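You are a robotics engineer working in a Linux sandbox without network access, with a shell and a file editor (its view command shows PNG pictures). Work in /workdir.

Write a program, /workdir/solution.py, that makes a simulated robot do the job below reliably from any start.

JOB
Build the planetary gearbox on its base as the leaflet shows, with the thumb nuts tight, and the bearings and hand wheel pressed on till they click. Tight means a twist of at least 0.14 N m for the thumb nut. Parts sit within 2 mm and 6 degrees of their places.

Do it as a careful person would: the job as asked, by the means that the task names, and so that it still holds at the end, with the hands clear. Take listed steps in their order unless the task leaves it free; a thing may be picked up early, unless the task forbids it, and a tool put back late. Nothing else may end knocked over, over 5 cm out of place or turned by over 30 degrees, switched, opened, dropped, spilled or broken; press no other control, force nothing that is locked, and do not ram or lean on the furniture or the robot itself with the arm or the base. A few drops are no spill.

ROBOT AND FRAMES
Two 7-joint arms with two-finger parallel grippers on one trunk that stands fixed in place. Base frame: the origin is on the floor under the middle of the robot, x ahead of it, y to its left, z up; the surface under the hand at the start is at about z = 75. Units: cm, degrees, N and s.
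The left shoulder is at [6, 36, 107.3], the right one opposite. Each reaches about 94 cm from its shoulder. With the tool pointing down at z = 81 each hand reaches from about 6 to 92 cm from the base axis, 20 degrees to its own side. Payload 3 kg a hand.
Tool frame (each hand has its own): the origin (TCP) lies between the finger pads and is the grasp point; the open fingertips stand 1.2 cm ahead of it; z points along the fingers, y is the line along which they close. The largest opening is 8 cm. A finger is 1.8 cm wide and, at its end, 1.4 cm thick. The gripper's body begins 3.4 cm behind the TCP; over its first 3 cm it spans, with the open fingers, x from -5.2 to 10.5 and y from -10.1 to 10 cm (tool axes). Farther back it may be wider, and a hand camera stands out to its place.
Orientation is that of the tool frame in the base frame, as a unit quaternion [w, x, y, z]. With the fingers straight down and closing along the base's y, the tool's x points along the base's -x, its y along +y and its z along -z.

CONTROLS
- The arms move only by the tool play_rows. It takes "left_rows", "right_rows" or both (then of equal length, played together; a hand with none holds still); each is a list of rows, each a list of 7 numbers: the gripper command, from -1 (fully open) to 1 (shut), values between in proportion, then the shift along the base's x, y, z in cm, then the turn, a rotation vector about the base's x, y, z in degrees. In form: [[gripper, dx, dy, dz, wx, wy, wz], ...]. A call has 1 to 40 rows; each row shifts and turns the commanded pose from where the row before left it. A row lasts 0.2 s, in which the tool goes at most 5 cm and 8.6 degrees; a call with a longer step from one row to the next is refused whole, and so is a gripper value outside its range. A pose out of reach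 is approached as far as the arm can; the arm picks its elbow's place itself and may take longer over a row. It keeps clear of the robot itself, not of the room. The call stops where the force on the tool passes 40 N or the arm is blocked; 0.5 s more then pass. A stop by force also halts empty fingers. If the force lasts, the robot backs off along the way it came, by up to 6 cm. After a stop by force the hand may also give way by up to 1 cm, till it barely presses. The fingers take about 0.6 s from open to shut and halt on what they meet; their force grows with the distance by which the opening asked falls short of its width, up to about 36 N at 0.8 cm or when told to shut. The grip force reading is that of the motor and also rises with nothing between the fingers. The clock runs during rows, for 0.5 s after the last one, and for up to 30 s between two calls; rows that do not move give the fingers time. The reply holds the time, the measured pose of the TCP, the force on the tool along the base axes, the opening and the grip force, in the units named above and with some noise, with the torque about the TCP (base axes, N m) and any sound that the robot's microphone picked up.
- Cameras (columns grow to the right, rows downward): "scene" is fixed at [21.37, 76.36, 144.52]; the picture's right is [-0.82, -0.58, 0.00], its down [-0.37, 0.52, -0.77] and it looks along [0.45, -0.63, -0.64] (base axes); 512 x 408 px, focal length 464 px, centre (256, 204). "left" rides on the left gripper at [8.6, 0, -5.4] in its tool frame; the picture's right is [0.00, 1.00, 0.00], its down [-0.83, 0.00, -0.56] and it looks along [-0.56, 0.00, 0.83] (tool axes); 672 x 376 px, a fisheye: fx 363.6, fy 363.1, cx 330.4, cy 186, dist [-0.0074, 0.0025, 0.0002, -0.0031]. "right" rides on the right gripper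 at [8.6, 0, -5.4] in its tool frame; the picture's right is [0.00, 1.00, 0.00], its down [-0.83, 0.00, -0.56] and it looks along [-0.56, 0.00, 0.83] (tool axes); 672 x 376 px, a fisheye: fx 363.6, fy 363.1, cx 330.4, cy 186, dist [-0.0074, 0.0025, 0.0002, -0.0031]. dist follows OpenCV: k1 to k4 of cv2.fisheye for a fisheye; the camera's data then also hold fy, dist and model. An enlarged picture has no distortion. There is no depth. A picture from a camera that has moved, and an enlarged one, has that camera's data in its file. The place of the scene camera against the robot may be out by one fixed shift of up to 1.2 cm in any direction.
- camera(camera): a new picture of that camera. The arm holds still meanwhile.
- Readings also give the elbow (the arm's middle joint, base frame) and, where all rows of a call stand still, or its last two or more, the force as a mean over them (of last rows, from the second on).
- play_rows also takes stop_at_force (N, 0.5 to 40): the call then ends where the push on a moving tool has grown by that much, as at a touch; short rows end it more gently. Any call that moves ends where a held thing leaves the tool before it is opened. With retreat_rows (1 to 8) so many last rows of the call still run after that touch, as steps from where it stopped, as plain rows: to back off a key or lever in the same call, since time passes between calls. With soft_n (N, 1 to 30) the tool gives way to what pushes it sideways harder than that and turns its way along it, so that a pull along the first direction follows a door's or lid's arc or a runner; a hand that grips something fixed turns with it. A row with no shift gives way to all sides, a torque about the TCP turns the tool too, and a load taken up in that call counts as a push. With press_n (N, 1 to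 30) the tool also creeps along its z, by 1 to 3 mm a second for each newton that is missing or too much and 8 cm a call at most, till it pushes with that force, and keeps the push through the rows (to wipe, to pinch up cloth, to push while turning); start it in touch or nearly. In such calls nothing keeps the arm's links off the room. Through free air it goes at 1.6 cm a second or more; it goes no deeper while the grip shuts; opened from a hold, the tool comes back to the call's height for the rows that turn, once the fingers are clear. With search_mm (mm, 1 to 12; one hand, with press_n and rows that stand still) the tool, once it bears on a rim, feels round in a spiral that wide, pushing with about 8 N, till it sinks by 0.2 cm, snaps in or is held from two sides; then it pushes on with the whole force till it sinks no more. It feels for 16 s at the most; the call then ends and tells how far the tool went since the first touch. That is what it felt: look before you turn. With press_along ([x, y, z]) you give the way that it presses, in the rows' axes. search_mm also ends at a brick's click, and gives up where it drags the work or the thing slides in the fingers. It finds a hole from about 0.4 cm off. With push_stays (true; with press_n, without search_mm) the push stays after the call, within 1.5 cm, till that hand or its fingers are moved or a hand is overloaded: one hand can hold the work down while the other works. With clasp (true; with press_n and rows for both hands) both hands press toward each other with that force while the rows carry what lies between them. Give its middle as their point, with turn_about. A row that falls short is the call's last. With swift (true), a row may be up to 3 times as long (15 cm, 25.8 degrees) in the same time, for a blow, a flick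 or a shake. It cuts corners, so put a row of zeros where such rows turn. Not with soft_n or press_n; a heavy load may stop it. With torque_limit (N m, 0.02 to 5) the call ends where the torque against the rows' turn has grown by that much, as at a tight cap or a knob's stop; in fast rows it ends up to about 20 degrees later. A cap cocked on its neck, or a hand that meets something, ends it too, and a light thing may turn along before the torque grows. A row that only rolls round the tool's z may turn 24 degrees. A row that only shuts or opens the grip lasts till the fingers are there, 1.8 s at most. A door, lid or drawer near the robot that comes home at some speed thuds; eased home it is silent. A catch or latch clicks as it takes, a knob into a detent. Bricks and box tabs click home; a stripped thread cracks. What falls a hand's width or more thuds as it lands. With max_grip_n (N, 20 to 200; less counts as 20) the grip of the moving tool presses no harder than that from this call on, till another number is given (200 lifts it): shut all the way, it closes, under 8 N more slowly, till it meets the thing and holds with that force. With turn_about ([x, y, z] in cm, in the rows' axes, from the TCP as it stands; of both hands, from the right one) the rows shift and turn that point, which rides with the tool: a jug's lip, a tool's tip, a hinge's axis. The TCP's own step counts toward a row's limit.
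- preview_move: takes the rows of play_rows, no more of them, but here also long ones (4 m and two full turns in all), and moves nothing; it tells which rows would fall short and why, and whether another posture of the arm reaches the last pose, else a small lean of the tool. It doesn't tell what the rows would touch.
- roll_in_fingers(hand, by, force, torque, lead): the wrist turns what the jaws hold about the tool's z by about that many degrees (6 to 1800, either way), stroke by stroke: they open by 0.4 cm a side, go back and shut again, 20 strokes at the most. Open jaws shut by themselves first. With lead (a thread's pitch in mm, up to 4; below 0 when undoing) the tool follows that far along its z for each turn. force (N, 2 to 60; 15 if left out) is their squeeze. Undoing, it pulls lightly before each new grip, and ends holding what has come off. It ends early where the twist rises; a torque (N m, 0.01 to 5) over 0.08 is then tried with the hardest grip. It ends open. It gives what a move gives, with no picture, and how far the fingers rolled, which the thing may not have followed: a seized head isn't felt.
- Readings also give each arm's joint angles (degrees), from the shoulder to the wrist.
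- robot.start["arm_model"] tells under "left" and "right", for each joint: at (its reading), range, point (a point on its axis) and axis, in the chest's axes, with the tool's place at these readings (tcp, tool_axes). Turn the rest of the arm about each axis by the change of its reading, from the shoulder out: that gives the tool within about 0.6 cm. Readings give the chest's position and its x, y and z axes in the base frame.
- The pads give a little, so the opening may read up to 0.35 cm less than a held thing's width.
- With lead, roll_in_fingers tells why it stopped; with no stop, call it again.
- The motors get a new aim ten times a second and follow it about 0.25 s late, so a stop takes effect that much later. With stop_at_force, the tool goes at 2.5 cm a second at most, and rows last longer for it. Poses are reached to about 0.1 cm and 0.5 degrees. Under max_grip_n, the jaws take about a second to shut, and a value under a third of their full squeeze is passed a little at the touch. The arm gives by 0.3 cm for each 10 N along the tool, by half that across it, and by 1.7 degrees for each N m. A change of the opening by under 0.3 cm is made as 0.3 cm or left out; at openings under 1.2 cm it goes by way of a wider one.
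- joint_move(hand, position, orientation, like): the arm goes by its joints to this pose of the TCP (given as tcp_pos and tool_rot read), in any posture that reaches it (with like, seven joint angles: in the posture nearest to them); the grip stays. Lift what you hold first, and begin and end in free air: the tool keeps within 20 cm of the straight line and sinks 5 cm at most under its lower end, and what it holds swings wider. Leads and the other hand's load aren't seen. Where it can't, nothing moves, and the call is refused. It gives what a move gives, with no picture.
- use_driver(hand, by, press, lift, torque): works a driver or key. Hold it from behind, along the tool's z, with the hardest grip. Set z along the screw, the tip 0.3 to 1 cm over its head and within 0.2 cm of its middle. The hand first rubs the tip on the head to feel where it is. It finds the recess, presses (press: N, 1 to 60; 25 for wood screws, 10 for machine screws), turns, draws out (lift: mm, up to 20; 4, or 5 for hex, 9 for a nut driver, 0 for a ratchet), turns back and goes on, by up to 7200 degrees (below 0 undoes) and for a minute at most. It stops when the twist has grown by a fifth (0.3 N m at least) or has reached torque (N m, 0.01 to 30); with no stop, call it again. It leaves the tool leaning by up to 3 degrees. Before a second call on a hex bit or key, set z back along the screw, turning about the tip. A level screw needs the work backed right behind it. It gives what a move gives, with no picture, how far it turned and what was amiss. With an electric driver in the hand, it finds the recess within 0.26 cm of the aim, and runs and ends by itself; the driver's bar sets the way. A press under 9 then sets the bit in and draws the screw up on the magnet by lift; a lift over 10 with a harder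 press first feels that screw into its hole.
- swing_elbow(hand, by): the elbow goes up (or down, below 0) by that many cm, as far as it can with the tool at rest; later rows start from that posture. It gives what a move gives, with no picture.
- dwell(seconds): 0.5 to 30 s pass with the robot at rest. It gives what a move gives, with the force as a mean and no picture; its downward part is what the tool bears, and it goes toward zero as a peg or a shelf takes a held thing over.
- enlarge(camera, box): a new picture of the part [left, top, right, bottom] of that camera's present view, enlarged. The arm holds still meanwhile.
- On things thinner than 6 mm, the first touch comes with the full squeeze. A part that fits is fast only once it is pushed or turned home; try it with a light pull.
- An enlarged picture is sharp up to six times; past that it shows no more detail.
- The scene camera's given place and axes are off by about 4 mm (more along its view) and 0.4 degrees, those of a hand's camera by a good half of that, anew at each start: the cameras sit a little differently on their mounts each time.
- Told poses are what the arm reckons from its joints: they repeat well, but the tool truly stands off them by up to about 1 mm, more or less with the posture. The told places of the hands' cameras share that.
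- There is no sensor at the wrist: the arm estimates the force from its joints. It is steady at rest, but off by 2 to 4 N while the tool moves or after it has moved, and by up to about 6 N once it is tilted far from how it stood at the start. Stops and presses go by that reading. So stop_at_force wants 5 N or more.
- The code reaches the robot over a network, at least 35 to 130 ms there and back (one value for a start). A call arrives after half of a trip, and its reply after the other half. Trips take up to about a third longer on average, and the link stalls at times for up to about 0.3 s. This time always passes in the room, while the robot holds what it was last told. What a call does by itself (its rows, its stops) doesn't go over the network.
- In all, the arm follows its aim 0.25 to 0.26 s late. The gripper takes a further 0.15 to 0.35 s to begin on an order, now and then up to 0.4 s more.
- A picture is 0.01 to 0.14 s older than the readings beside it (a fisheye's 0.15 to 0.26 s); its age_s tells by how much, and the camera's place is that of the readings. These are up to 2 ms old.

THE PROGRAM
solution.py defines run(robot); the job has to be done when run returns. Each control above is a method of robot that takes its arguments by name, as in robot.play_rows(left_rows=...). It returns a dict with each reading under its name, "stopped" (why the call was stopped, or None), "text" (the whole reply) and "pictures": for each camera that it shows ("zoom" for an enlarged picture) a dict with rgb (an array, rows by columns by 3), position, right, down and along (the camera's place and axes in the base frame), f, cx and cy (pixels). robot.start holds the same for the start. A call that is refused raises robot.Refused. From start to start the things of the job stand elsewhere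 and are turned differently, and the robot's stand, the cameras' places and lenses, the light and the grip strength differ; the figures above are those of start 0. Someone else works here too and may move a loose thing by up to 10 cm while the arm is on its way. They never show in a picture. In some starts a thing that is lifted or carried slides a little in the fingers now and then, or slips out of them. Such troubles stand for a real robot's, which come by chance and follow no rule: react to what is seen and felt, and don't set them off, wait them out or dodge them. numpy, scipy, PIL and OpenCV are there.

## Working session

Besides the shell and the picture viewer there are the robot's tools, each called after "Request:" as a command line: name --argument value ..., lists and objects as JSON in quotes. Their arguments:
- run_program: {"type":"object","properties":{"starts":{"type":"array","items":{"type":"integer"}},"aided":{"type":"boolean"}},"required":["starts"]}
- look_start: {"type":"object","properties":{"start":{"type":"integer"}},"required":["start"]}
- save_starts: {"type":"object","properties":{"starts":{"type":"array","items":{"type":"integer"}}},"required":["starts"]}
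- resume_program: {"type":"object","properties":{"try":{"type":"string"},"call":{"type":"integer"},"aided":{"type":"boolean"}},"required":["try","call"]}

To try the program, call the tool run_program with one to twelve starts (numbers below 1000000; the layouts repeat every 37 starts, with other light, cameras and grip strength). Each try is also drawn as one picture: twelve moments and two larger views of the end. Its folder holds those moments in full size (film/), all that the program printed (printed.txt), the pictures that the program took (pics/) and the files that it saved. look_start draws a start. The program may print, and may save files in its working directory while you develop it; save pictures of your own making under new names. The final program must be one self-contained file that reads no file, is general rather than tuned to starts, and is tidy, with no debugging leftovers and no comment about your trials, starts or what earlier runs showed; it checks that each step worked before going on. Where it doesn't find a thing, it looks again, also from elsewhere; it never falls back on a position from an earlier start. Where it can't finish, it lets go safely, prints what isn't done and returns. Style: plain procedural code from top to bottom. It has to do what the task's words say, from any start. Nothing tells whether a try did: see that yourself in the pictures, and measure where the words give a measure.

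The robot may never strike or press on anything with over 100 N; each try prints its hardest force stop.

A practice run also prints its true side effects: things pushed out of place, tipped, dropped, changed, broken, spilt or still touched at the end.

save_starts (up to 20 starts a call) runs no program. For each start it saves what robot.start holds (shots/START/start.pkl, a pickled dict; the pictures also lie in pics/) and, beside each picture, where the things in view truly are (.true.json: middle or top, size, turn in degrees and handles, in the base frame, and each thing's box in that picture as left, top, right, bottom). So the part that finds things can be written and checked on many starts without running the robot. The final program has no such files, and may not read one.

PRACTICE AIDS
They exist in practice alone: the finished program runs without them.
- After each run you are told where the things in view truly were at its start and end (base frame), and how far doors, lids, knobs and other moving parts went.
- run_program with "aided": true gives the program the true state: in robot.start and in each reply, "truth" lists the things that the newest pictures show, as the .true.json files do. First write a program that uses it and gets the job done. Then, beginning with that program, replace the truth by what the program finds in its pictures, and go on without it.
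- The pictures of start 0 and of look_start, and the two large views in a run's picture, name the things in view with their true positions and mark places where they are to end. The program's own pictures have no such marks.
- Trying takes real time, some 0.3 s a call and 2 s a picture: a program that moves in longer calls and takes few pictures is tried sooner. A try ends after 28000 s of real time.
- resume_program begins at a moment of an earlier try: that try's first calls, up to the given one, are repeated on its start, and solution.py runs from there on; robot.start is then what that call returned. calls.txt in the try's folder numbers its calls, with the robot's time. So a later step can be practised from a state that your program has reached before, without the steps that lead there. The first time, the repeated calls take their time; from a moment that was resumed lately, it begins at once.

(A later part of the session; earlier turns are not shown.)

```bash
cd /workdir && cat src/e_plan.py src/f_survey.py
```

```text
# Boxes in the tool frame: from x, to x, from y, to y, and how far above the fingertips each begins.
FINGER_BOXES = np.array([[-0.9, 0.9, 0.0, 1.45, 0.0], [-0.9, 0.9, 0.3, 2.05, 1.7], [-0.9, 0.9, 0.8, 2.6, 2.5],
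                         [-1.1, 1.1, 1.0, 2.65, 3.3]])
BODY_BOXES = np.array([[-1.97, 1.97, -10.1, 10.1, 4.6], [-5.2, 0, -2.5, 2.5, 5.7], [7.0, 10.5, -3.0, 3.0, 4.6],
                       [0, 10.5, -3.0, 3.0, 7.6]])
# Per part: the width gripped, the hand's yaws against the part's, the farthest offset along the pads,
# and the heights of the fingertips over the part's underside, the best first.
GRIPS = {"bearing": (3.0, (0,), 0.45, (0.4,)),
         "output carrier": (4.5, range(0, 120, 5), 0.45, (1.1,)),
         "upper carrier": (4.5, range(0, 360, 10), 0.45, (0.2, 0.4)),
         "planet": (1.86, (10, 30), 0.3, (0.3, 0.55)),
         "sun gear": (0.89, (0, 90, 180, 270), 0.3, (1.45,)),
         "input gear": (0.96, (0, 10, 20, 30), 0.0, (2.4,)),
         "ring gear": (5.96, (0, 60), 0.6, (0.3,)),
         "spacer ring": (5.96, (0, 60), 0.6, (0.25,)),
         "cover": (5.96, (0, 60), 0.6, (0.2,)),
         "thumb nut": (2.12, (0,), 0.3, (0.5,)),
         "hand wheel": (2.96, (0,), 0.3, (0.8,))}
YAW_RANGE = {"left": (-195, 105), "right": (-105, 195)}
SMALL_LEANS = (0, 4, -4, 7, -8, 10, -12)
LARGE_LEANS = (0, 6, -6, 12, -12, -18, -24, -30, -36, -42)


def surface_points(kind):
    points = []
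    grid = np.mgrid[-6:6.1:0.6, -6:6.1:0.6].reshape(2, -1).T
    for solid in SHAPES[kind]:
        rim = np.vstack([loop[::2] for loop in solid["points"]])
        inside = [point for point in grid
                  if sum(cv2.pointPolygonTest(loop.astype(np.float32), point, False) > 0 for loop in solid["loops"]) == 1]
        points.append(np.pad(np.vstack([rim, *inside]), ((0, 0), (0, 1)), constant_values=solid["top"]))
        for level in np.arange(solid["top"] - 0.7, solid["foot"] + 0.7, -0.7):
            points.append(np.pad(rim, ((0, 0), (0, 1)), constant_values=level))
    return np.vstack(points)


SURFACES = {kind: surface_points(kind) for kind in SHAPES}


def surface_of(part):
    return SURFACES[part["kind"]] @ part["R"].T + part["p"]


def height_of(part):
    return max(solid["top"] for solid in SHAPES[part["kind"]])


def middle_of(part):
    return part["p"] + part["R"][:, 2] * height_of(part) / 2


def radius_of(part):
    return float(np.linalg.norm(surface_of(part) - middle_of(part), axis=1).max())


def neighbours(job, part):
    near = [other for other in (job.base, *job.stack, *job.loose, *job.stands)
            if other and other is not part and np.linalg.norm(other["p"] - part["p"]) < 18]
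    return near + job.trays


def obstacles(job, place, part):
    """Points on all but the part that a hand might touch whose fingertips are at the place."""
    things = [other for other in neighbours(job, dict(p=place)) if other is not part]
    points = np.vstack([job.clutter, *map(surface_of, things)])
    distance = np.linalg.norm((points - place)[:, :2], axis=1)
    return points[(distance < 13) & (points[:, 2] > place[2] + np.where(distance < 7.5, -0.8, 1.2))]


def clearance(points, tip, axes, shut, opened):
    """The least gap between the points and a hand that comes down to `tip` and moves its fingers there."""
    if not len(points):
        return 9.0
    x, y, z = ((points - tip) @ axes).T
    y = np.abs(y)
    boxes = np.vstack([FINGER_BOXES + [0, 0, shut / 2, opened / 2, 0], BODY_BOXES]).T[:, :, None]
    return float(np.max([boxes[0] - x, x - boxes[1], boxes[2] - y, y - boxes[3], boxes[4] + z], 0).min())


def like_yaws(pose):
    """The yaws at which a part would be as good as in this pose."""
    return yaw_of(pose) + np.array(pose.get("turns", np.arange(0, 360, SYMMETRY.get(pose["kind"], 10))))


def fingertips(part, grip, yaw):
    return part["p"] + grip.height * UP - toward(yaw, grip.offset)


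def best_approach(job, hand, pose, grip, points, gap):
    """Of the yaws that give this grip on a part in this pose: the best one's merit, its clearance, and the yaw."""
    width = GRIPS[pose["kind"]][0]
    outward = outward_yaw(job, hand, pose["p"])
    low, high = np.add(YAW_RANGE[hand], outward)
    best = (-np.inf, -np.inf, None)
    yaws = low + (like_yaws(pose) + grip.turn - low) % 360
    for yaw in sorted(yaws[yaws < high], key=lambda y: abs(y - outward)):
        cost = 0.15 * ((yaw - outward) / 90) ** 2
        tip, axes = fingertips(pose, grip, yaw), tool_axes(yaw, grip.lean)
        if 0.45 - cost > best[0] and spare_reach(job, hand, tip, axes) > 0.8:
            room = clearance(points, tip, axes, width, width + gap)
            if pose["kind"] in ("planet", "ring gear", "spacer ring", "cover"):
                own = surface_of(pose | dict(R=turn(yaw - grip.turn)))
                jutting = own[np.abs((own - tip) @ axes[:, 1]) > width / 2 + 0.05]
                room = min(room, 0.1 + clearance(jutting, tip, axes, width, width + gap))
            best = max(best, (min(room, 0.45) - cost - 3 * max(0.15 - room, 0), room, yaw))
    return best


def plan_grip(job, hand, part, goal, leans, least_room=0.03):
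    """A grip that has room both where the part lies and where it goes, or None."""
    _, turns, farthest, heights = GRIPS[part["kind"]]
    offsets = np.arange(-farthest, farthest + 0.01, 0.15)
    if goal.get("centred"):
        offsets, leans = (0,), (0,)
    grips = [SimpleNamespace(turn=angle, offset=offset - 0.01 * lean, height=height + 0.014 * abs(lean), lean=lean,
                             cost=0.25 * offset ** 2 + 0.015 * abs(lean) + 0.6 * (height - heights[0]))
             for angle in turns for offset in offsets for height in heights for lean in leans]
    here, there = [obstacles(job, end["p"] + heights[0] * UP, part) for end in (part, goal)]
    best, best_merit = None, -np.inf
    for grip in sorted(grips, key=lambda g: g.cost):
        if 0.9 - grip.cost <= best_merit + 0.03:
            break
        take_merit, take_room, grip.take_yaw = best_approach(job, hand, part, grip, here, 0.9)
        if take_room > least_room and take_merit + 0.45 - grip.cost > best_merit:
            put_merit, put_room, grip.put_yaw = best_approach(job, hand, goal, grip, there, 0.45)
            if put_room > 0.03 and put_merit + take_merit - grip.cost > best_merit:
                best, best_merit = grip, put_merit + take_merit - grip.cost
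                grip.rooms = (take_room, put_room)
    return best


def free_spots(job, part, hands):
    """Poses for the part on bare table or tray, the easiest for these hands first."""
    free = (job.bare & (GRID[..., 0] > job.front + 1)).astype(np.uint8)
    for other in (job.base, *job.loose, *job.stands, *job.trays):
        if other is not part:
            outline = (SHAPES[other["kind"]][other["kind"] == "output carrier"]["loops"][0] @ other["R"][:2, :2].T
                       + other["p"][:2] - GRID[0, 0]) / CELL
            cv2.drawContours(free, [outline[:, ::-1].round().astype(np.int32)], 0, 0, 4 if other["kind"] == "tray" else -1)
    room = cv2.distanceTransform(free, cv2.DIST_L2, 5) * CELL - np.linalg.norm(SURFACES[part["kind"]][:, :2], axis=1).max()
    merit = 50 + np.minimum(room, 3.5) - 0.02 * np.linalg.norm(GRID - part["p"][:2], axis=2)
    merit -= 0.5 * np.maximum(11 - np.linalg.norm(GRID - job.base["p"][:2], axis=2), 0)
    for hand, weight in zip(hands, (1.0, 0.4)):
        merit -= weight * np.maximum(distance_from(job, hand, GRID) - 76, 0)
    merit *= room > 0.3
    spots = []
    while len(spots) < 10 and merit.max() > 0:
        place = GRID[np.unravel_index(merit.argmax(), merit.shape)]
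        spots.append(thing(part["kind"], [*place, floor_at(job.trays, place)]) | dict(turns=np.arange(0, 360, 10)))
        merit *= np.linalg.norm(GRID - place, axis=2) > 2.5
    return spots


# Where the hands go for wide pictures: x, y to the hand's own side, and yaw. The second round is for what is missing.
SURVEY_ROUNDS = [{"left": [(62, 22, 0), (62, 50, 0)], "right": [(62, 5, 0), (62, 33, 0)]},
                 {"left": [(74, 10, 0), (74, 38, 0), (68, 62, 0)], "right": [(74, 18, 0), (72, 48, 0)]}]
WIDE_BOX = (170, 0, 490, 320)


def wide_views(job, poses):
    views = []
    for hand in SIDES:
        call_on(job, hand)
        if job.arms[hand].jaws > -1 and not job.arms[hand].held:
            glide(job, hand, [*job.arms[hand].p[:2], max(job.arms[hand].p[2], CRUISE)])
            set_jaws(job, hand, 8)
        for x, y, yaw in poses[hand]:
            travel(job, hand, [x, y * SIDES[hand], 106], yaw)
            view = take_picture(job, hand, WIDE_BOX)
            views.append(view | dict(carried=view["carried"] + job.stack))
    return views


def still_loose(job):
    """How many parts of each kind should be lying about."""
    taken = [part["kind"] for part in (job.base, *job.stack, *(arm.held for arm in job.arms.values())) if part]
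    return {kind: entry[0] - taken.count(kind) for kind, entry in KIT.items() if entry[0] > taken.count(kind)}


def take_stock(job, views):
    """Finds the trays, the loose parts and the clutter anew. Tells whether every part was seen."""
    job.front, job.trays = find_front_edge(views), find_trays(views)
    wanted = still_loose(job)
    job.loose = find_parts(views, wanted, job.trays, job.front, [job.base] if job.base else [])
    complete = len(job.loose) == sum(wanted.values())
    job.base = job.base or next((part for part in job.loose if part["kind"] == "base"), None)
    job.loose = [part for part in job.loose if part is not job.base]
    things = [part for part in (job.base, *job.stack, *job.loose, *job.stands, *job.trays) if part]
    job.bare, job.clutter = map_table(views, things, job.front)
    job.stale = False
    return complete


def survey(job):
    views = []
    for poses in SURVEY_ROUNDS:
        views += wide_views(job, poses)
        if take_stock(job, views):
            break
    return views


def solve_mount(views, part, others):
    """Finds the camera's mount error from views of one level part. Gives it with the part's pose."""
    x = np.zeros(12 + 3 * len(views))
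    spread = [0.3] * 3 + [0.4] * 3 + [2, 2, 0.08, 0.03, 0.03, 10] + [0.02] * (3 * len(views))
    for reach in (0.5, 0.4, 0.3, 0.25, 0.2, 0.12, 0.08, 0.06, 0.05):
        rows, offsets, weights = [], [], []
        for i, view in enumerate(views):
            view = remounted(view, x[:6])
            trial = moved(part, x[6:12] + [*x[12 + 3 * i:15 + 3 * i], 0, 0, 0])
            edges = visible_edges(view, trial, backdrop(view, others))
            offset, weight = measure_edges(view, edges, reach)
            block = np.zeros((len(offset), len(x)))
            block[:, :6] = -(pose_rows(edges, dict(p=view["eye"])).reshape(-1, 3) @ view["axes"].T).reshape(-1, 6)
            block[:, 6:12] = pose_rows(edges, trial)
            block[:, 12 + 3 * i:15 + 3 * i] = edges["slope"]
            rows.append(block / edges["scale"])
            offsets.append(offset / edges["scale"])
            weights.append(weight)
        x += robust_solve(np.vstack(rows), np.concatenate(offsets), np.concatenate(weights), reach / 3, spread, x)
    return x[:6], moved(part, x[6:12])


def calibrate(job, hand):
    """Looks at a large part from three sides, to learn how the hand's camera sits on its mount."""
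    large = [job.base, *(part for part in job.loose if part["kind"] in ("ring gear", "cover"))]
    part = min(large, key=lambda p: distance_from(job, hand, p["p"]) - 12 * (p is job.base))
    others, views = neighbours(job, part), []
    call_on(job, hand)
    for angle, height, back in ((0, 93, 3), (-80, 88, 0), (80, 88, 0)):
        yaw = outward_yaw(job, hand, part["p"]) + angle
        travel(job, hand, [*(part["p"] - toward(yaw, back))[:2], height], yaw)
        views.append(look(job, hand, middle_of(part), min(radius_of(part) + 1, 7.5)))
    seen = [fit([view], search(view, part, others, 0.8), others) for view in views]
    mount, pose = solve_mount(views, part | dict(p=np.mean([p["p"] for p in seen], 0)), others)
    if min(fit([remounted(view, mount)], pose, others, slide=0.02)["score"] for view in views) < 0.35:
        job.stale = True
        raise Setback(f"the {part['kind']} did not show clearly")
    job.arms[hand].mount = mount
    part.update(pose)
```

```bash
cd /workdir && cat src/g_handle.py src/h_build.py
```

```text
def locate(view, part, others, span, **freedom):
    """The part as this close picture shows it, within `span` of where it is thought to be."""
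    turns = (-10, -5, 0, 5, 10) if part["kind"] in SYMMETRY else (0,)
    return fit([view], search(view, part, others, span, turns), others, **freedom)


def measure_part(job, hand, part, span):
    """Measures a lying part from where the hand is, and tells how far off it was."""
    view = look(job, hand, middle_of(part), radius_of(part) + span)
    seen = locate(view, part, neighbours(job, part), span, rise=0.03)
    if seen["score"] < 0.4:
        job.stale = True
        raise Setback(f"the {part['kind']} is not where it was")
    shift = np.linalg.norm(seen["p"] - part["p"])
    part.update(seen)
    return shift


def measure_held(job, hand, view=None):
    """Measures how the held thing sits in the fingers."""
    held = held_part(job, hand)
    view = view or look(job, hand, middle_of(held), radius_of(held) + 0.3)
    seen = fit([view], held, neighbours(job, held), rise=0.15, tilt=1.5, reach=0.25)
    take_hold(job, hand, seen)
    return seen


def tool_place(part, grip, yaw):
    return fingertips(part, grip, yaw) - TIP * tool_axes(yaw, grip.lean)[:, 2]


def pick_up(job, hand, part, goal, grip):
    """Takes the part with about the given grip. Gives the grip as it came to be."""
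    arm, width = job.arms[hand], GRIPS[part["kind"]][0]
    call_on(job, hand)
    travel(job, hand, [*part["p"][:2], 86.5], grip.take_yaw, grip.lean, 86.5)
    measure_part(job, hand, part, 0.9)
    grip = find_grip(job, hand, part, goal, sorted({grip.lean, 0.7 * grip.lean, np.clip(1.15 * grip.lean, -43, 12)}))
    if not grip:
        raise Setback(f"there is no room to grip the {part['kind']}")
    set_jaws(job, hand, width + 0.9)
    place = tool_place(part, grip, grip.take_yaw)
    travel(job, hand, place + (height_of(part) - grip.height + 0.8) * UP, grip.take_yaw, grip.lean, arm.p[2])
    before = yaw_of(part)
    measure_part(job, hand, part, 0.3)
    yaw = grip.take_yaw + wrap(yaw_of(part) - before)
    place = tool_place(part, grip, yaw)
    glide(job, hand, [*place[:2], arm.p[2] - 0.3], yaw, grip.lean, pace=0.3)
    if not glide(job, hand, place, pace=0.3, stop_at_force=9) and arm.p[2] > place[2] + 0.25:
        raise Setback(f"the fingers met something beside the {part['kind']}")
    if abs(set_jaws(job, hand, 0) - width + 0.15) > 0.4:
        set_jaws(job, hand, width + 0.9)
        raise Setback(f"the fingers did not close on the {part['kind']}")
    off_middle = (tool_pose(job, hand)[0] - part["p"]) @ arm.R[:, 1]
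    take_hold(job, hand, part | dict(p=part["p"] + off_middle * arm.R[:, 1]))
    job.loose = [other for other in job.loose if other is not part]
    if part["kind"] == "output carrier":
        job.stands.append(thing("stand", part["p"]))
    glide(job, hand, place + 3 * UP, pace=1.0)
    rest(job, hand)
    measure_held(job, hand)
    return grip


def find_grip(job, hand, part, goal, leans):
    """The best grip; where the part lies cramped, one that may brush past a rim or a lead."""
    return plan_grip(job, hand, part, goal, leans) or plan_grip(job, hand, part, goal, leans, -0.25)


def hold_pose(job, hand, goal, grip):
    """The place and yaw of the tool that bring the held thing to the goal."""
    held, yaw = job.arms[hand].held, grip.put_yaw
    if held["kind"] in SYMMETRY:
        yaw += min(wrap(like_yaws(goal) - bearing_of(tool_axes(yaw, grip.lean) @ held["R"][:, 0])), key=abs)
    return goal["p"] - tool_axes(yaw, grip.lean) @ held["p"], yaw


def carry_to(job, hand, goal, grip, above=0.0, **options):
    place, yaw = hold_pose(job, hand, goal, grip)
    return glide(job, hand, place + above * UP, yaw, grip.lean, **options)


def miss(job, hand, goal):
    return held_part(job, hand)["p"] - goal["p"]


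def let_go(job, hand):
    """Opens the fingers a little and draws them up. Gives the thing where it was left."""
    arm = job.arms[hand]
    part, arm.held = held_part(job, hand), None
    set_jaws(job, hand, max(GRIPS[part["kind"]][0] + 0.45, 1.3))
    glide(job, hand, arm.p + 1.2 * UP, pace=0.4)
    glide(job, hand, [*arm.p[:2], max(86.0, arm.p[2] + 1)], pace=2.0)
    return part


def safe_height(job, hand):
    """A height of the tool at which it and what it holds pass over the gearbox."""
    top = max(part["p"][2] + height_of(part) for part in (job.base, *job.stack))
    return top + 0.7 + max(TIP + 0.5, tool_pose(job, hand)[0][2] - held_part(job, hand)["p"][2])


def set_down(job, hand, spot, grip):
    place, yaw = hold_pose(job, hand, spot, grip)
    travel(job, hand, place + 2 * UP, yaw, grip.lean, safe_height(job, hand))
    measure_held(job, hand)
    carry_to(job, hand, spot, grip, 0.6, pace=0.5, stop_at_force=9)
    carry_to(job, hand, spot, grip, 0.0, pace=0.12, stop_at_force=7)
    part = let_go(job, hand)
    job.loose.append(thing(part["kind"], [*part["p"][:2], spot["p"][2]], yaw_of(part)))


def hands_for(job, place, farthest):
    """The hands that have the place within that distance of their shoulder, the nearer first."""
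    return sorted((hand for hand in SIDES if distance_from(job, hand, place) < farthest), key=lambda h: distance_from(job, h, place))


def plan_ferry(job, part, goal, builders, leans):
    """A hand, a spot and a grip to bring the part to where a builder can take it on to its goal, or None."""
    without = SimpleNamespace(**vars(job) | dict(loose=[other for other in job.loose if other is not part]))
    for builder in builders:
        for hand in hands_for(job, part["p"], 94):
            for spot in free_spots(job, part, (builder, hand)):
                grip = find_grip(job, hand, part, spot, LARGE_LEANS)
                if grip and plan_grip(without, builder, thing(part["kind"], spot["p"], grip.put_yaw - grip.turn), goal, leans):
                    return hand, spot, grip


def fetch(job, goal):
    """Gets a part for the goal into a hand that can put it there. Gives that hand and its grip."""
    for leans, farthest in ((SMALL_LEANS, 83), (SMALL_LEANS, 83), (LARGE_LEANS, 88), (LARGE_LEANS, 88)):
        builders = hands_for(job, goal["p"], farthest)
        parts = [part for part in job.loose if part["kind"] == goal["kind"]]
        if not builders or not parts:
            continue
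        parts.sort(key=lambda part: distance_from(job, builders[0], part["p"]))
        for hand in builders:
            for part in parts:
                grip = plan_grip(job, hand, part, goal, leans)
                if grip:
                    return hand, pick_up(job, hand, part, goal, grip)
        ferry = plan_ferry(job, parts[0], goal, builders, leans)
        if ferry:
            hand, spot, grip = ferry
            set_down(job, hand, spot, pick_up(job, hand, parts[0], spot, grip))
    job.stale = True
    raise Setback(f"no {goal['kind']} is to be had")


# The leaflet's steps. Per step: the part, the height of its underside on the base when it is let go,
# the height at which it first meets what guides it, and the twist (degrees) that helps it in.
STEPS = [("bearing", 1.62, 1.9, 0), ("output carrier", 1.46, 2.3, 3),
         *[("planet", 3.36, 4.45, 3)] * 3, ("ring gear", 3.32, 8.9, 0.5), ("sun gear", 3.36, 4.57, 6),
         ("upper carrier", 4.62, 5.65, 6), ("spacer ring", 4.52, 8.9, 0.5),
         *[("planet", 5.64, 6.72, 3)] * 3, ("ring gear", 5.62, 8.9, 0.5), ("input gear", 5.64, 6.85, 6),
         ("cover", 6.82, 9.75, 0.5), ("bearing", 7.58, 9.75, 0),
         *[("thumb nut", 8.7, 8.9, 0)] * 3, ("hand wheel", 8.6, 9.75, 0)]
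TURNING = ("output carrier", "upper carrier", "planet", "sun gear", "input gear")


def last_of(job, *kinds):
    return [part for part in job.stack if part["kind"] in kinds][-1]


def goal_of(job):
    """The pose for the next part, from how the base and the gears on it stand."""
    kind, height = STEPS[len(job.stack)][:2]
    first_stud, middle = yaw_of(job.base), job.base["p"] + height * UP
    count = sum(part["kind"] == kind for part in job.stack)
    if kind == "output carrier":
        return thing(kind, middle, first_stud + 5)
    if kind == "upper carrier":
        # Of the four ways onto the sun's square, those with the pins near the studs leave room to grip the planets.
        square = yaw_of(last_of(job, "sun gear"))
        return thing(kind, middle, square) | dict(turns=[a for a in (0, 90, 180, 270) if abs(wrap(square + a - first_stud, 120)) < 32])
    if kind == "planet":
        # A planet rolls in the ring: it turns back by twice the carrier's angle.
        carrier = last_of(job, "output carrier", "upper carrier")
        place = carrier["p"] + toward(yaw_of(carrier) + 120 * count, PIN_RING)
        return thing(kind, [*place[:2], middle[2]], first_stud - 2 * (yaw_of(carrier) - first_stud))
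    if kind in ("sun gear", "input gear"):
        planets = [part for part in job.stack if part["kind"] == "planet"][-3:]
        phases = [2 * bearing_of(planet["p"] - middle) - yaw_of(planet) for planet in planets]
        return thing(kind, middle, np.degrees(np.angle(np.exp(9j * np.radians(phases)).sum())) / 9) | dict(turns=range(0, 360, 40))
    if kind == "thumb nut":
        return thing(kind, middle + toward(first_stud + 120 * count, STUD_RING)) | dict(centred=True)
    return thing(kind, middle, first_stud)


def shift_base(job, base):
    """The base, and with it all that is built on it, has been seen in a new pose."""
    change = base["R"] @ job.base["R"].T
    for part in job.stack:
        part.update(p=base["p"] + change @ (part["p"] - job.base["p"]), R=change @ part["R"])
    job.base.update(base)


def look_at_stack(job, hand):
    """Measures the base, and the parts on top that are free to turn."""
    top = job.stack[-1]["p"][2] + 1 if job.stack else job.base["p"][2] + 2
    view = look(job, hand, np.array([*job.base["p"][:2], top]), 5.2)
    base = fit([view], job.base, job.stack + view["carried"], rise=0.1, reach=0.3)
    if base["score"] < 0.3:
        raise Setback("the base is not where it was")
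    shift_base(job, base)
    for part in job.stack[-5:]:
        if part["kind"] in TURNING:
            seen = fit([view], part, neighbours(job, part) + view["carried"], slide=0.1, rise=0.02)
            if seen["score"] > 0.35:
                part.update(seen)
    return view


def viewing_yaw(job, yaw):
    """The nearest yaw at which no stud stands between the camera and the gears."""
    from_gap = wrap(yaw - yaw_of(job.base), 120)
    return yaw - from_gap + np.clip(from_gap, -25, 25)


def base_spot(job, hand):
    """The nearest place for the base at which the hand reaches all its studs and it is clear of other things."""
    things = np.vstack([job.clutter, *map(surface_of, job.trays + job.loose)])
    spots = [job.base["p"] + toward(angle, length) for angle in range(120, 241, 10) for length in np.arange(0, 12, 0.5)]
    return min(spots, key=lambda spot: np.linalg.norm(spot - job.base["p"]) + 5 * max(distance_from(job, hand, spot) - 75.2, 0)
               + 8 * max(job.front + 7 - spot[0], 0) + max(8.6 - np.linalg.norm((things - spot)[:, :2], axis=1).min(), 0) ** 2)


def draw_base_in(job):
    """Pulls the base by a stud to where a hand reaches straight down on all of it."""
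    hand = hands_for(job, job.base["p"], 200)[0]
    arm = job.arms[hand]
    goal = base_spot(job, hand)
    if np.linalg.norm(goal - job.base["p"]) < 1:
        return
    call_on(job, hand)
    outward = outward_yaw(job, hand, job.base["p"])
    travel(job, hand, job.base["p"] + 13 * UP, viewing_yaw(job, outward))
    look_at_stack(job, hand)
    way = goal - job.base["p"]
    angle = bearing_of(way) + wrap(yaw_of(job.base) - bearing_of(way), 120)
    stud = job.base["p"] + toward(angle, STUD_RING)
    set_jaws(job, hand, 2.5)
    travel(job, hand, stud + 11 * UP, wrap(angle - 180))
    if not glide(job, hand, stud + 6.8 * UP, pace=0.5, stop_at_force=9) or set_jaws(job, hand, 0) < 0.2:
        raise Setback("the fingers did not close on a stud")
    start = arm.p
    glide(job, hand, start + way, pace=0.5, stop_at_force=20)
    shift_base(job, job.base | dict(p=job.base["p"] + (arm.p - start) * [1, 1, 0]))
    set_jaws(job, hand, 2.5)
    travel(job, hand, job.base["p"] + 13 * UP, viewing_yaw(job, outward))
    view = look(job, hand, job.base["p"] + 3.5 * UP, 7.5)
    shift_base(job, fit([view], search(view, job.base, (), 1.6, np.arange(-24, 25, 4), 0.12), rise=0.1))


def approach(job, hand, goal, grip, above):
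    """Brings the held thing to rest right over its goal."""
    for _ in range(3):
        carry_to(job, hand, goal, grip, above + 0.15, pace=1.2)
        carry_to(job, hand, goal, grip, above, pace=0.08)
        rest(job, hand)
        if np.linalg.norm(miss(job, hand, goal)[:2]) < 0.03:
            break


def wiggle(job, hand, radius, twist):
    """A small circle of the tool, with a twist to and fro."""
    phase = np.linspace(0, 4 * np.pi, 25)
    swell = np.minimum(1, np.minimum(phase, phase[::-1]) / 1.5)[:, None]
    path = swell * np.column_stack([radius * np.cos(phase), radius * np.sin(phase), np.zeros((25, 3)), twist * np.sin(1.5 * phase)])
    play(job, hand, np.diff(path, axis=0))


def insert(job, hand, goal, grip, twist):
    """Lowers the held thing to its goal and works it in where it sticks. Tells whether it got there."""
    for radius in (0.08, 0.14, 0.2, None):
        carry_to(job, hand, goal, grip, 0, pace=0.08 if miss(job, hand, goal)[2] < 2 else 0.16, stop_at_force=14)
        short = miss(job, hand, goal)[2]
        if short < 0.15 or radius is None:
            return short < 0.15
        carry_to(job, hand, goal, grip, max(short - 0.4, 0), pace=0.15)
        wiggle(job, hand, radius, twist)


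def line_up(job, hand, grip):
    """Carries the held part to just over what guides it. Gives its goal as last measured."""
    _, height, entry, _ = STEPS[len(job.stack)]
    place, yaw = hold_pose(job, hand, goal_of(job), grip)
    level = safe_height(job, hand)
    travel(job, hand, [*place[:2], level], viewing_yaw(job, yaw), grip.lean, level)
    look_at_stack(job, hand)
    carry_to(job, hand, goal_of(job), grip, level - place[2])
    carry_to(job, hand, goal_of(job), grip, entry - height + 0.6, pace=1.2)
    rest(job, hand)
    look_at_stack(job, hand)
    measure_held(job, hand)
    goal = goal_of(job)
    approach(job, hand, goal, grip, entry - height + 0.2)
    return goal


def check_seat(job, hand, part):
    """Measures how the newest part sits."""
    arm = job.arms[hand]
    travel(job, hand, arm.p, viewing_yaw(job, arm.yaw), arm.lean, arm.p[2])
    view = look_at_stack(job, hand)
    part.update(fit([view], part, neighbours(job, part), slide=0.03, rise=0.3, tilt=1, reach=0.25))


def press_home(job, hand, part, opening, offset):
    """Pushes the part straight down with the fingertips till it clicks. Tells whether it did."""
    arm, clicks = job.arms[hand], job.clicks
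    outward = outward_yaw(job, hand, part["p"])
    yaw = outward + wrap(yaw_of(job.base) + 180 - outward, 120)
    place = np.array([*job.base["p"][:2], part["p"][2] + height_of(part) + TIP]) - toward(yaw, offset)
    set_jaws(job, hand, opening)
    travel(job, hand, place + 0.5 * UP, yaw, 0, max(arm.p[2], 86))
    start, side = force_on(job, hand), np.zeros(2)
    for depth in (0.7, 0.4, *[0.2] * 12):
        reply = play(job, hand, [[*side / 2, -depth / 2, 0, 0, 0]] * 2 + [[0] * 6] * 2)
        if reply["stopped"] or job.clicks > clicks:
            break
        side = (force_on(job, hand) - start)[:2] * 0.015
    rest(job, hand)
    glide(job, hand, [*arm.p[:2], max(86.0, place[2] + 2)], pace=1.5)
    return job.clicks > clicks


def screw_on(job, hand, goal, grip):
    raise SystemExit("nut")


def build_step(job):
    kind, _, _, twist = STEPS[len(job.stack)]
    hand, grip = fetch(job, goal_of(job))
    goal = line_up(job, hand, grip)
    if kind == "thumb nut":
        return screw_on(job, hand, goal, grip)
    if not insert(job, hand, goal, grip, twist):
        raise SystemExit("not in")
    part = let_go(job, hand)
    job.stack.append(part)
    check_seat(job, hand, part)
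    if kind in ("bearing", "hand wheel"):
        opening, offset = (0, 0.65) if len(job.stack) == 1 else (1.25 * (kind == "bearing"), 0)
        if not press_home(job, hand, part, opening, offset):
            raise SystemExit("no click")
        check_seat(job, hand, part)


def prepare(job):
    survey(job)
    for hand in ("right", "left"):
        calibrate(job, hand)
    draw_base_in(job)
    job.stale = True


def build(job):
    setbacks = 0
    while len(job.stack) < len(STEPS) and setbacks < 6:
        try:
            if job.stale:
                survey(job)
            build_step(job)
        except Setback as reason:
            print("Setback:", reason)
            setbacks += 1
            if any(arm.held for arm in job.arms.values()):
                raise SystemExit("held")


def run(robot):
    job = new_job(robot)
    prepare(job)
    build(job)
    for hand in SIDES:
        park(job, hand)
```

```bash
cd /workdir && cat tools/dbg.py tools/mk.sh tools/rs.sh tools/go.py tools/tp.py; ls runs/015_start6 runs/015_start6/* | head -60
```

```text
import pickle,base64,time as _time,sys as _sys
_count=[0]; _J=[None]
def show(view,parts,others=(),label=''):
    im=(255*(view['rgb'][:,:,::-1]/255)**0.75).astype(np.uint8).copy()
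    for k,part in enumerate(parts):
        e=visible_edges(view,part,backdrop(view,[*others,*parts[:k],*parts[k+1:]]))
        for p,t in zip(e['pixel'],e['tag']):
            cv2.circle(im,tuple((p*8).round().astype(int)),8,[(0,0,255),(255,0,255),(255,255,0),(0,255,0)][t[2]],-1,cv2.LINE_AA,3)
    cv2.putText(im,label,(4,660),0,0.6,(0,255,255),2)
    name=f'dbg_{_J[0].robot.n:04d}'; cv2.imwrite(name+'.jpg',im,[1,85]); return name
def pp(part):
    return f"{part['kind']} {part['p'].round(2)} yaw {yaw_of(part):.1f} tilt {np.degrees(part['R'][:2,2]).round(1)} s {part.get('score',0):.2f}"
def st(job,tag,h):
    r=job.now; a=job.arms[h]; p,R=tool_pose(job,h)
    print(f"    [{job.robot.n}] {tag}: p {p} err {(p-a.p).round(2)} F {r[h+'_wrist_force']} M {r[h+'_moment']} w {r[h+'_gripper_width']} t {r['time_s']}")
def rel(job,part):
    q=(part['p']-job.base['p'])@job.base['R']
    return f"{part['kind']} r {np.hypot(*q[:2]):.3f} a {bearing_of(q):.1f} h {q[2]:.3f} yaw {wrap(yaw_of(part)-yaw_of(job.base),SYMMETRY.get(part['kind'],1)):.1f} tilt {np.degrees(np.linalg.norm(part['R'][:2,2])):.1f} s {part.get('score',0):.2f}"
class Counter:
    def __init__(s,robot,n=0): s._r=robot; s.n=n; s.start=robot.start; s.Refused=robot.Refused
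    def __getattr__(s,name):
        f=getattr(s._r,name)
        def g(**k):
            s.n+=1
            r=f(**k)
            extra=[l for l in r.get('text','').split('\n') if l and not l.startswith(('left_','right_','chest','time_s','left joints','right joints','stopped in','stops so far'))]
            if name!='enlarge' and (extra or r.get('stopped')): print(f'    [{s.n}] >>',str(r.get('stopped'))[:200],'|',' / '.join(extra)[:400])
            return r
        return g
def checkpoint(job,name):
    d={k:v for k,v in vars(job).items() if k not in('robot','now')}
    import zlib
    open(f'cp_{name}.txt','w').write(base64.b64encode(zlib.compress(pickle.dumps((job.robot.n,d)))).decode())
    print('=== checkpoint',name,'call',job.robot.n,'t',job.now['time_s'],'real %.0f'%(_time.time()-_t0))
def restore(robot,text):
    import zlib
    n,d=pickle.loads(zlib.decompress(base64.b64decode(text)))
    job=SimpleNamespace(robot=Counter(robot,n),now=dict(robot.start),**d); _J[0]=job
    return job
_t0=_time.time()
def after(name):
    def deco(post):
        if name not in globals(): return
        f=globals()[name]
        def g(*a,**k):
            r=f(*a,**k); post(r,*a,**k); return r
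        globals()[name]=g
    return deco
def before(name):
    def deco(pre):
        if name not in globals(): return
        f=globals()[name]
        def g(*a,**k):
            pre(*a,**k); return f(*a,**k)
        globals()[name]=g
    return deco
_last={}
@after('new_job')
def _(job,robot): job.robot=Counter(robot); _J[0]=job
@after('take_picture')
def _(view,*a): _last['view']=view
@after('take_stock')
def _(r,job,views):
    print('stock',r,'front',job.front,[pp(t) for t in job.trays],pp(job.base) if job.base else None)
    print('   ','; '.join(f"{p['kind'][:3]} {p['p'][0]:.1f},{p['p'][1]:.1f},{p['p'][2]:.1f} {p['score']:.2f}" for p in job.loose))
@after('calibrate')
def _(r,job,hand): print('mount',hand,job.arms[hand].mount.round(3))
@after('locate')
def _(r,view,part,others,span,**k): print('  located',pp(r),(r['p']-part['p']).round(2),show(view,[r],others))
@before('measure_held')
def _(job,hand,*a,**k): _last['held']=held_part(job,hand)
@after('measure_held')
def _(r,job,hand,*a,**k):
    h=_last['held']; R=tool_pose(job,hand)[1]; r=held_part(job,hand)
    print('  held',pp(r),'moved',((r['p']-h['p'])@R).round(2),Rotation.from_matrix(R.T@r['R']@h['R'].T@R).as_rotvec(degrees=True).round(1),'w',job.now[hand+'_gripper_width'],show(_last['view'],[r]))
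@before('pick_up')
def _(job,hand,part,goal,grip): print('pick',hand,pp(part),'->',goal['p'].round(1),{k:np.round(v,2).tolist() for k,v in vars(grip).items()})
@after('pick_up')
def _(grip,*a): print('  grip',{k:np.round(v,2).tolist() for k,v in vars(grip).items()})
@before('look_at_stack')
def _(job,hand,*a,**k): _last['base']=dict(job.base)
@after('look_at_stack')
def _(view,job,hand,*a,**k):
    print('  base',pp(job.base),(job.base['p']-_last['base']['p']).round(2),show(view,[job.base,*job.stack[-5:],*view['carried']],job.stack[:-5]))
    t=[p for p in job.stack[-5:] if p['kind'] in TURNING]
    if t: print('     ',' | '.join(rel(job,p)[:3]+rel(job,p)[len(p['kind']):].replace(' tilt',' t') for p in t))
@after('approach')
def _(r,job,hand,goal,*a): print('  approach',miss(job,hand,goal).round(3),'F',force_on(job,hand))
@after('wiggle')
def _(r,job,hand,*a): st(job,'wiggled',hand)
@after('insert')
def _(r,job,hand,goal,*a): print('  inserted',r,miss(job,hand,goal).round(3),'F',force_on(job,hand))
@after('check_seat')
def _(r,job,hand,part,*a): print('  SEAT',rel(job,part),r)
@after('set_down')
def _(r,job,*a): print('  set down',pp(job.loose[-1]))
@before('build_step')
def _(job): checkpoint(job,'%02d'%len(job.stack)); print('STEP',len(job.stack),STEPS[len(job.stack)][0])
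@before('screw_on')
def _(job,hand,goal,grip): job.dbg=(hand,goal,grip); checkpoint(job,'nut%02d'%len(job.stack))
@after('play')
def _(r,job,hand,*a,**k):
    if r['stopped'] or _sys._getframe(2).f_code.co_name in('press_home',): st(job,'play',hand)
#!/bin/bash
cd /workdir; cat src/[a-z]_*.py tools/dbg.py "$@" > solution.py; python3 -m py_compile solution.py
#!/bin/bash
# rs.sh CHECKPOINT_FILE EXTRA.py : build a resuming program
cd /workdir; echo "STATE='$(cat $1)'" > tmp/state.py; shift; tools/mk.sh tmp/state.py "$@"
def run(robot):
    job=restore(robot,STATE)
    build(job)
    for hand in SIDES: park(job,hand)
import sys,pickle,time,glob
for f in sorted(glob.glob('/workdir/src/[a-z]_*.py')): exec(open(f).read())
def pick_up(job,hand,part,goal,grip):
    job.loose=[o for o in job.loose if o is not part]
    print('   ',hand,part['kind'],part['p'].round(1),'->',goal['p'].round(1),{k:np.round(v,2).tolist() for k,v in vars(grip).items()})
    if part['kind']=='output carrier': job.stands.append(thing('stand',part['p']))
    return grip
def set_down(job,hand,spot,grip): job.loose.append(thing(spot['kind'],spot['p'],grip.put_yaw-grip.turn))
for n in map(int,sys.argv[1:]):
    front,trays,parts,bare,cl=pickle.load(open(f'/workdir/tmp/det{n}.pkl','rb'))
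    job=SimpleNamespace(arms={h:SimpleNamespace(shoulder=np.array([6,36*s,107.3])) for h,s in SIDES.items()},stack=[],stands=[],trays=trays,bare=bare,clutter=cl,front=front,
        base=[p for p in parts if p['kind']=='base'][0],loose=[p for p in parts if p['kind']!='base'])
    h=hands_for(job,job.base['p'],200)[0]; old=job.base['p']; job.base['p']=base_spot(job,h); print('pull',h,(job.base['p']-old).round(1))
    print('start',n,job.base['p'].round(1))
    for i in range(len(STEPS)):
        t=time.time(); goal=goal_of(job)
        try:
            hand,grip=fetch(job,goal); job.stack.append(thing(goal['kind'],goal['p'],grip.put_yaw-grip.turn))
        except Setback as e: print('FAIL',i,e); job.stack.append(goal); part=min((p for p in job.loose if p['kind']==goal['kind']),key=lambda p:distance_from(job,'left',p['p'])); print('    part',part['p']); [print('    spot',s['p'],(lambda g:g and vars(g))(find_grip(job,'right',part,s,LARGE_LEANS))) for s in free_spots(job,part,('left','right'))]
        if time.time()-t>5: print('   slow %.1f'%(time.time()-t))
runs/015_start6/calls.txt
runs/015_start6/cp_00.txt
runs/015_start6/cp_01.txt
runs/015_start6/cp_02.txt
runs/015_start6/cp_03.txt
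runs/015_start6/cp_04.txt
runs/015_start6/cp_05.txt
runs/015_start6/cp_06.txt
runs/015_start6/cp_07.txt
runs/015_start6/cp_08.txt
runs/015_start6/cp_09.txt
runs/015_start6/cp_10.txt
runs/015_start6/cp_11.txt
runs/015_start6/cp_12.txt
runs/015_start6/cp_13.txt
runs/015_start6/cp_14.txt
runs/015_start6/cp_15.txt
runs/015_start6/dbg_0039.jpg
runs/015_start6/dbg_0073.jpg
runs/015_start6/dbg_0078.jpg
runs/015_start6/dbg_0084.jpg
runs/015_start6/dbg_0088.jpg
runs/015_start6/dbg_0092.jpg
runs/015_start6/dbg_0093.jpg
runs/015_start6/dbg_0107.jpg
runs/015_start6/dbg_0124.jpg
runs/015_start6/dbg_0129.jpg
runs/015_start6/dbg_0134.jpg
runs/015_start6/dbg_0140.jpg
runs/015_start6/dbg_0145.jpg
runs/015_start6/dbg_0154.jpg
runs/015_start6/dbg_0159.jpg
runs/015_start6/dbg_0165.jpg
runs/015_start6/dbg_0169.jpg
runs/015_start6/dbg_0173.jpg
runs/015_start6/dbg_0174.jpg
runs/015_start6/dbg_0191.jpg
runs/015_start6/dbg_0196.jpg
runs/015_start6/dbg_0201.jpg
runs/015_start6/dbg_0207.jpg
runs/015_start6/dbg_0212.jpg
runs/015_start6/dbg_0216.jpg
runs/015_start6/dbg_0217.jpg
runs/015_start6/dbg_0227.jpg
runs/015_start6/dbg_0231.jpg
runs/015_start6/dbg_0236.jpg
runs/015_start6/dbg_0242.jpg
runs/015_start6/dbg_0247.jpg
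runs/015_start6/dbg_0251.jpg
runs/015_start6/dbg_0252.jpg
runs/015_start6/dbg_0262.jpg
runs/015_start6/dbg_0267.jpg
runs/015_start6/dbg_0272.jpg
runs/015_start6/dbg_0278.jpg
runs/015_start6/dbg_0283.jpg
runs/015_start6/dbg_0287.jpg
runs/015_start6/dbg_0288.jpg
runs/015_start6/dbg_0305.jpg
runs/015_start6/dbg_0310.jpg
runs/015_start6/dbg_0315.jpg
```

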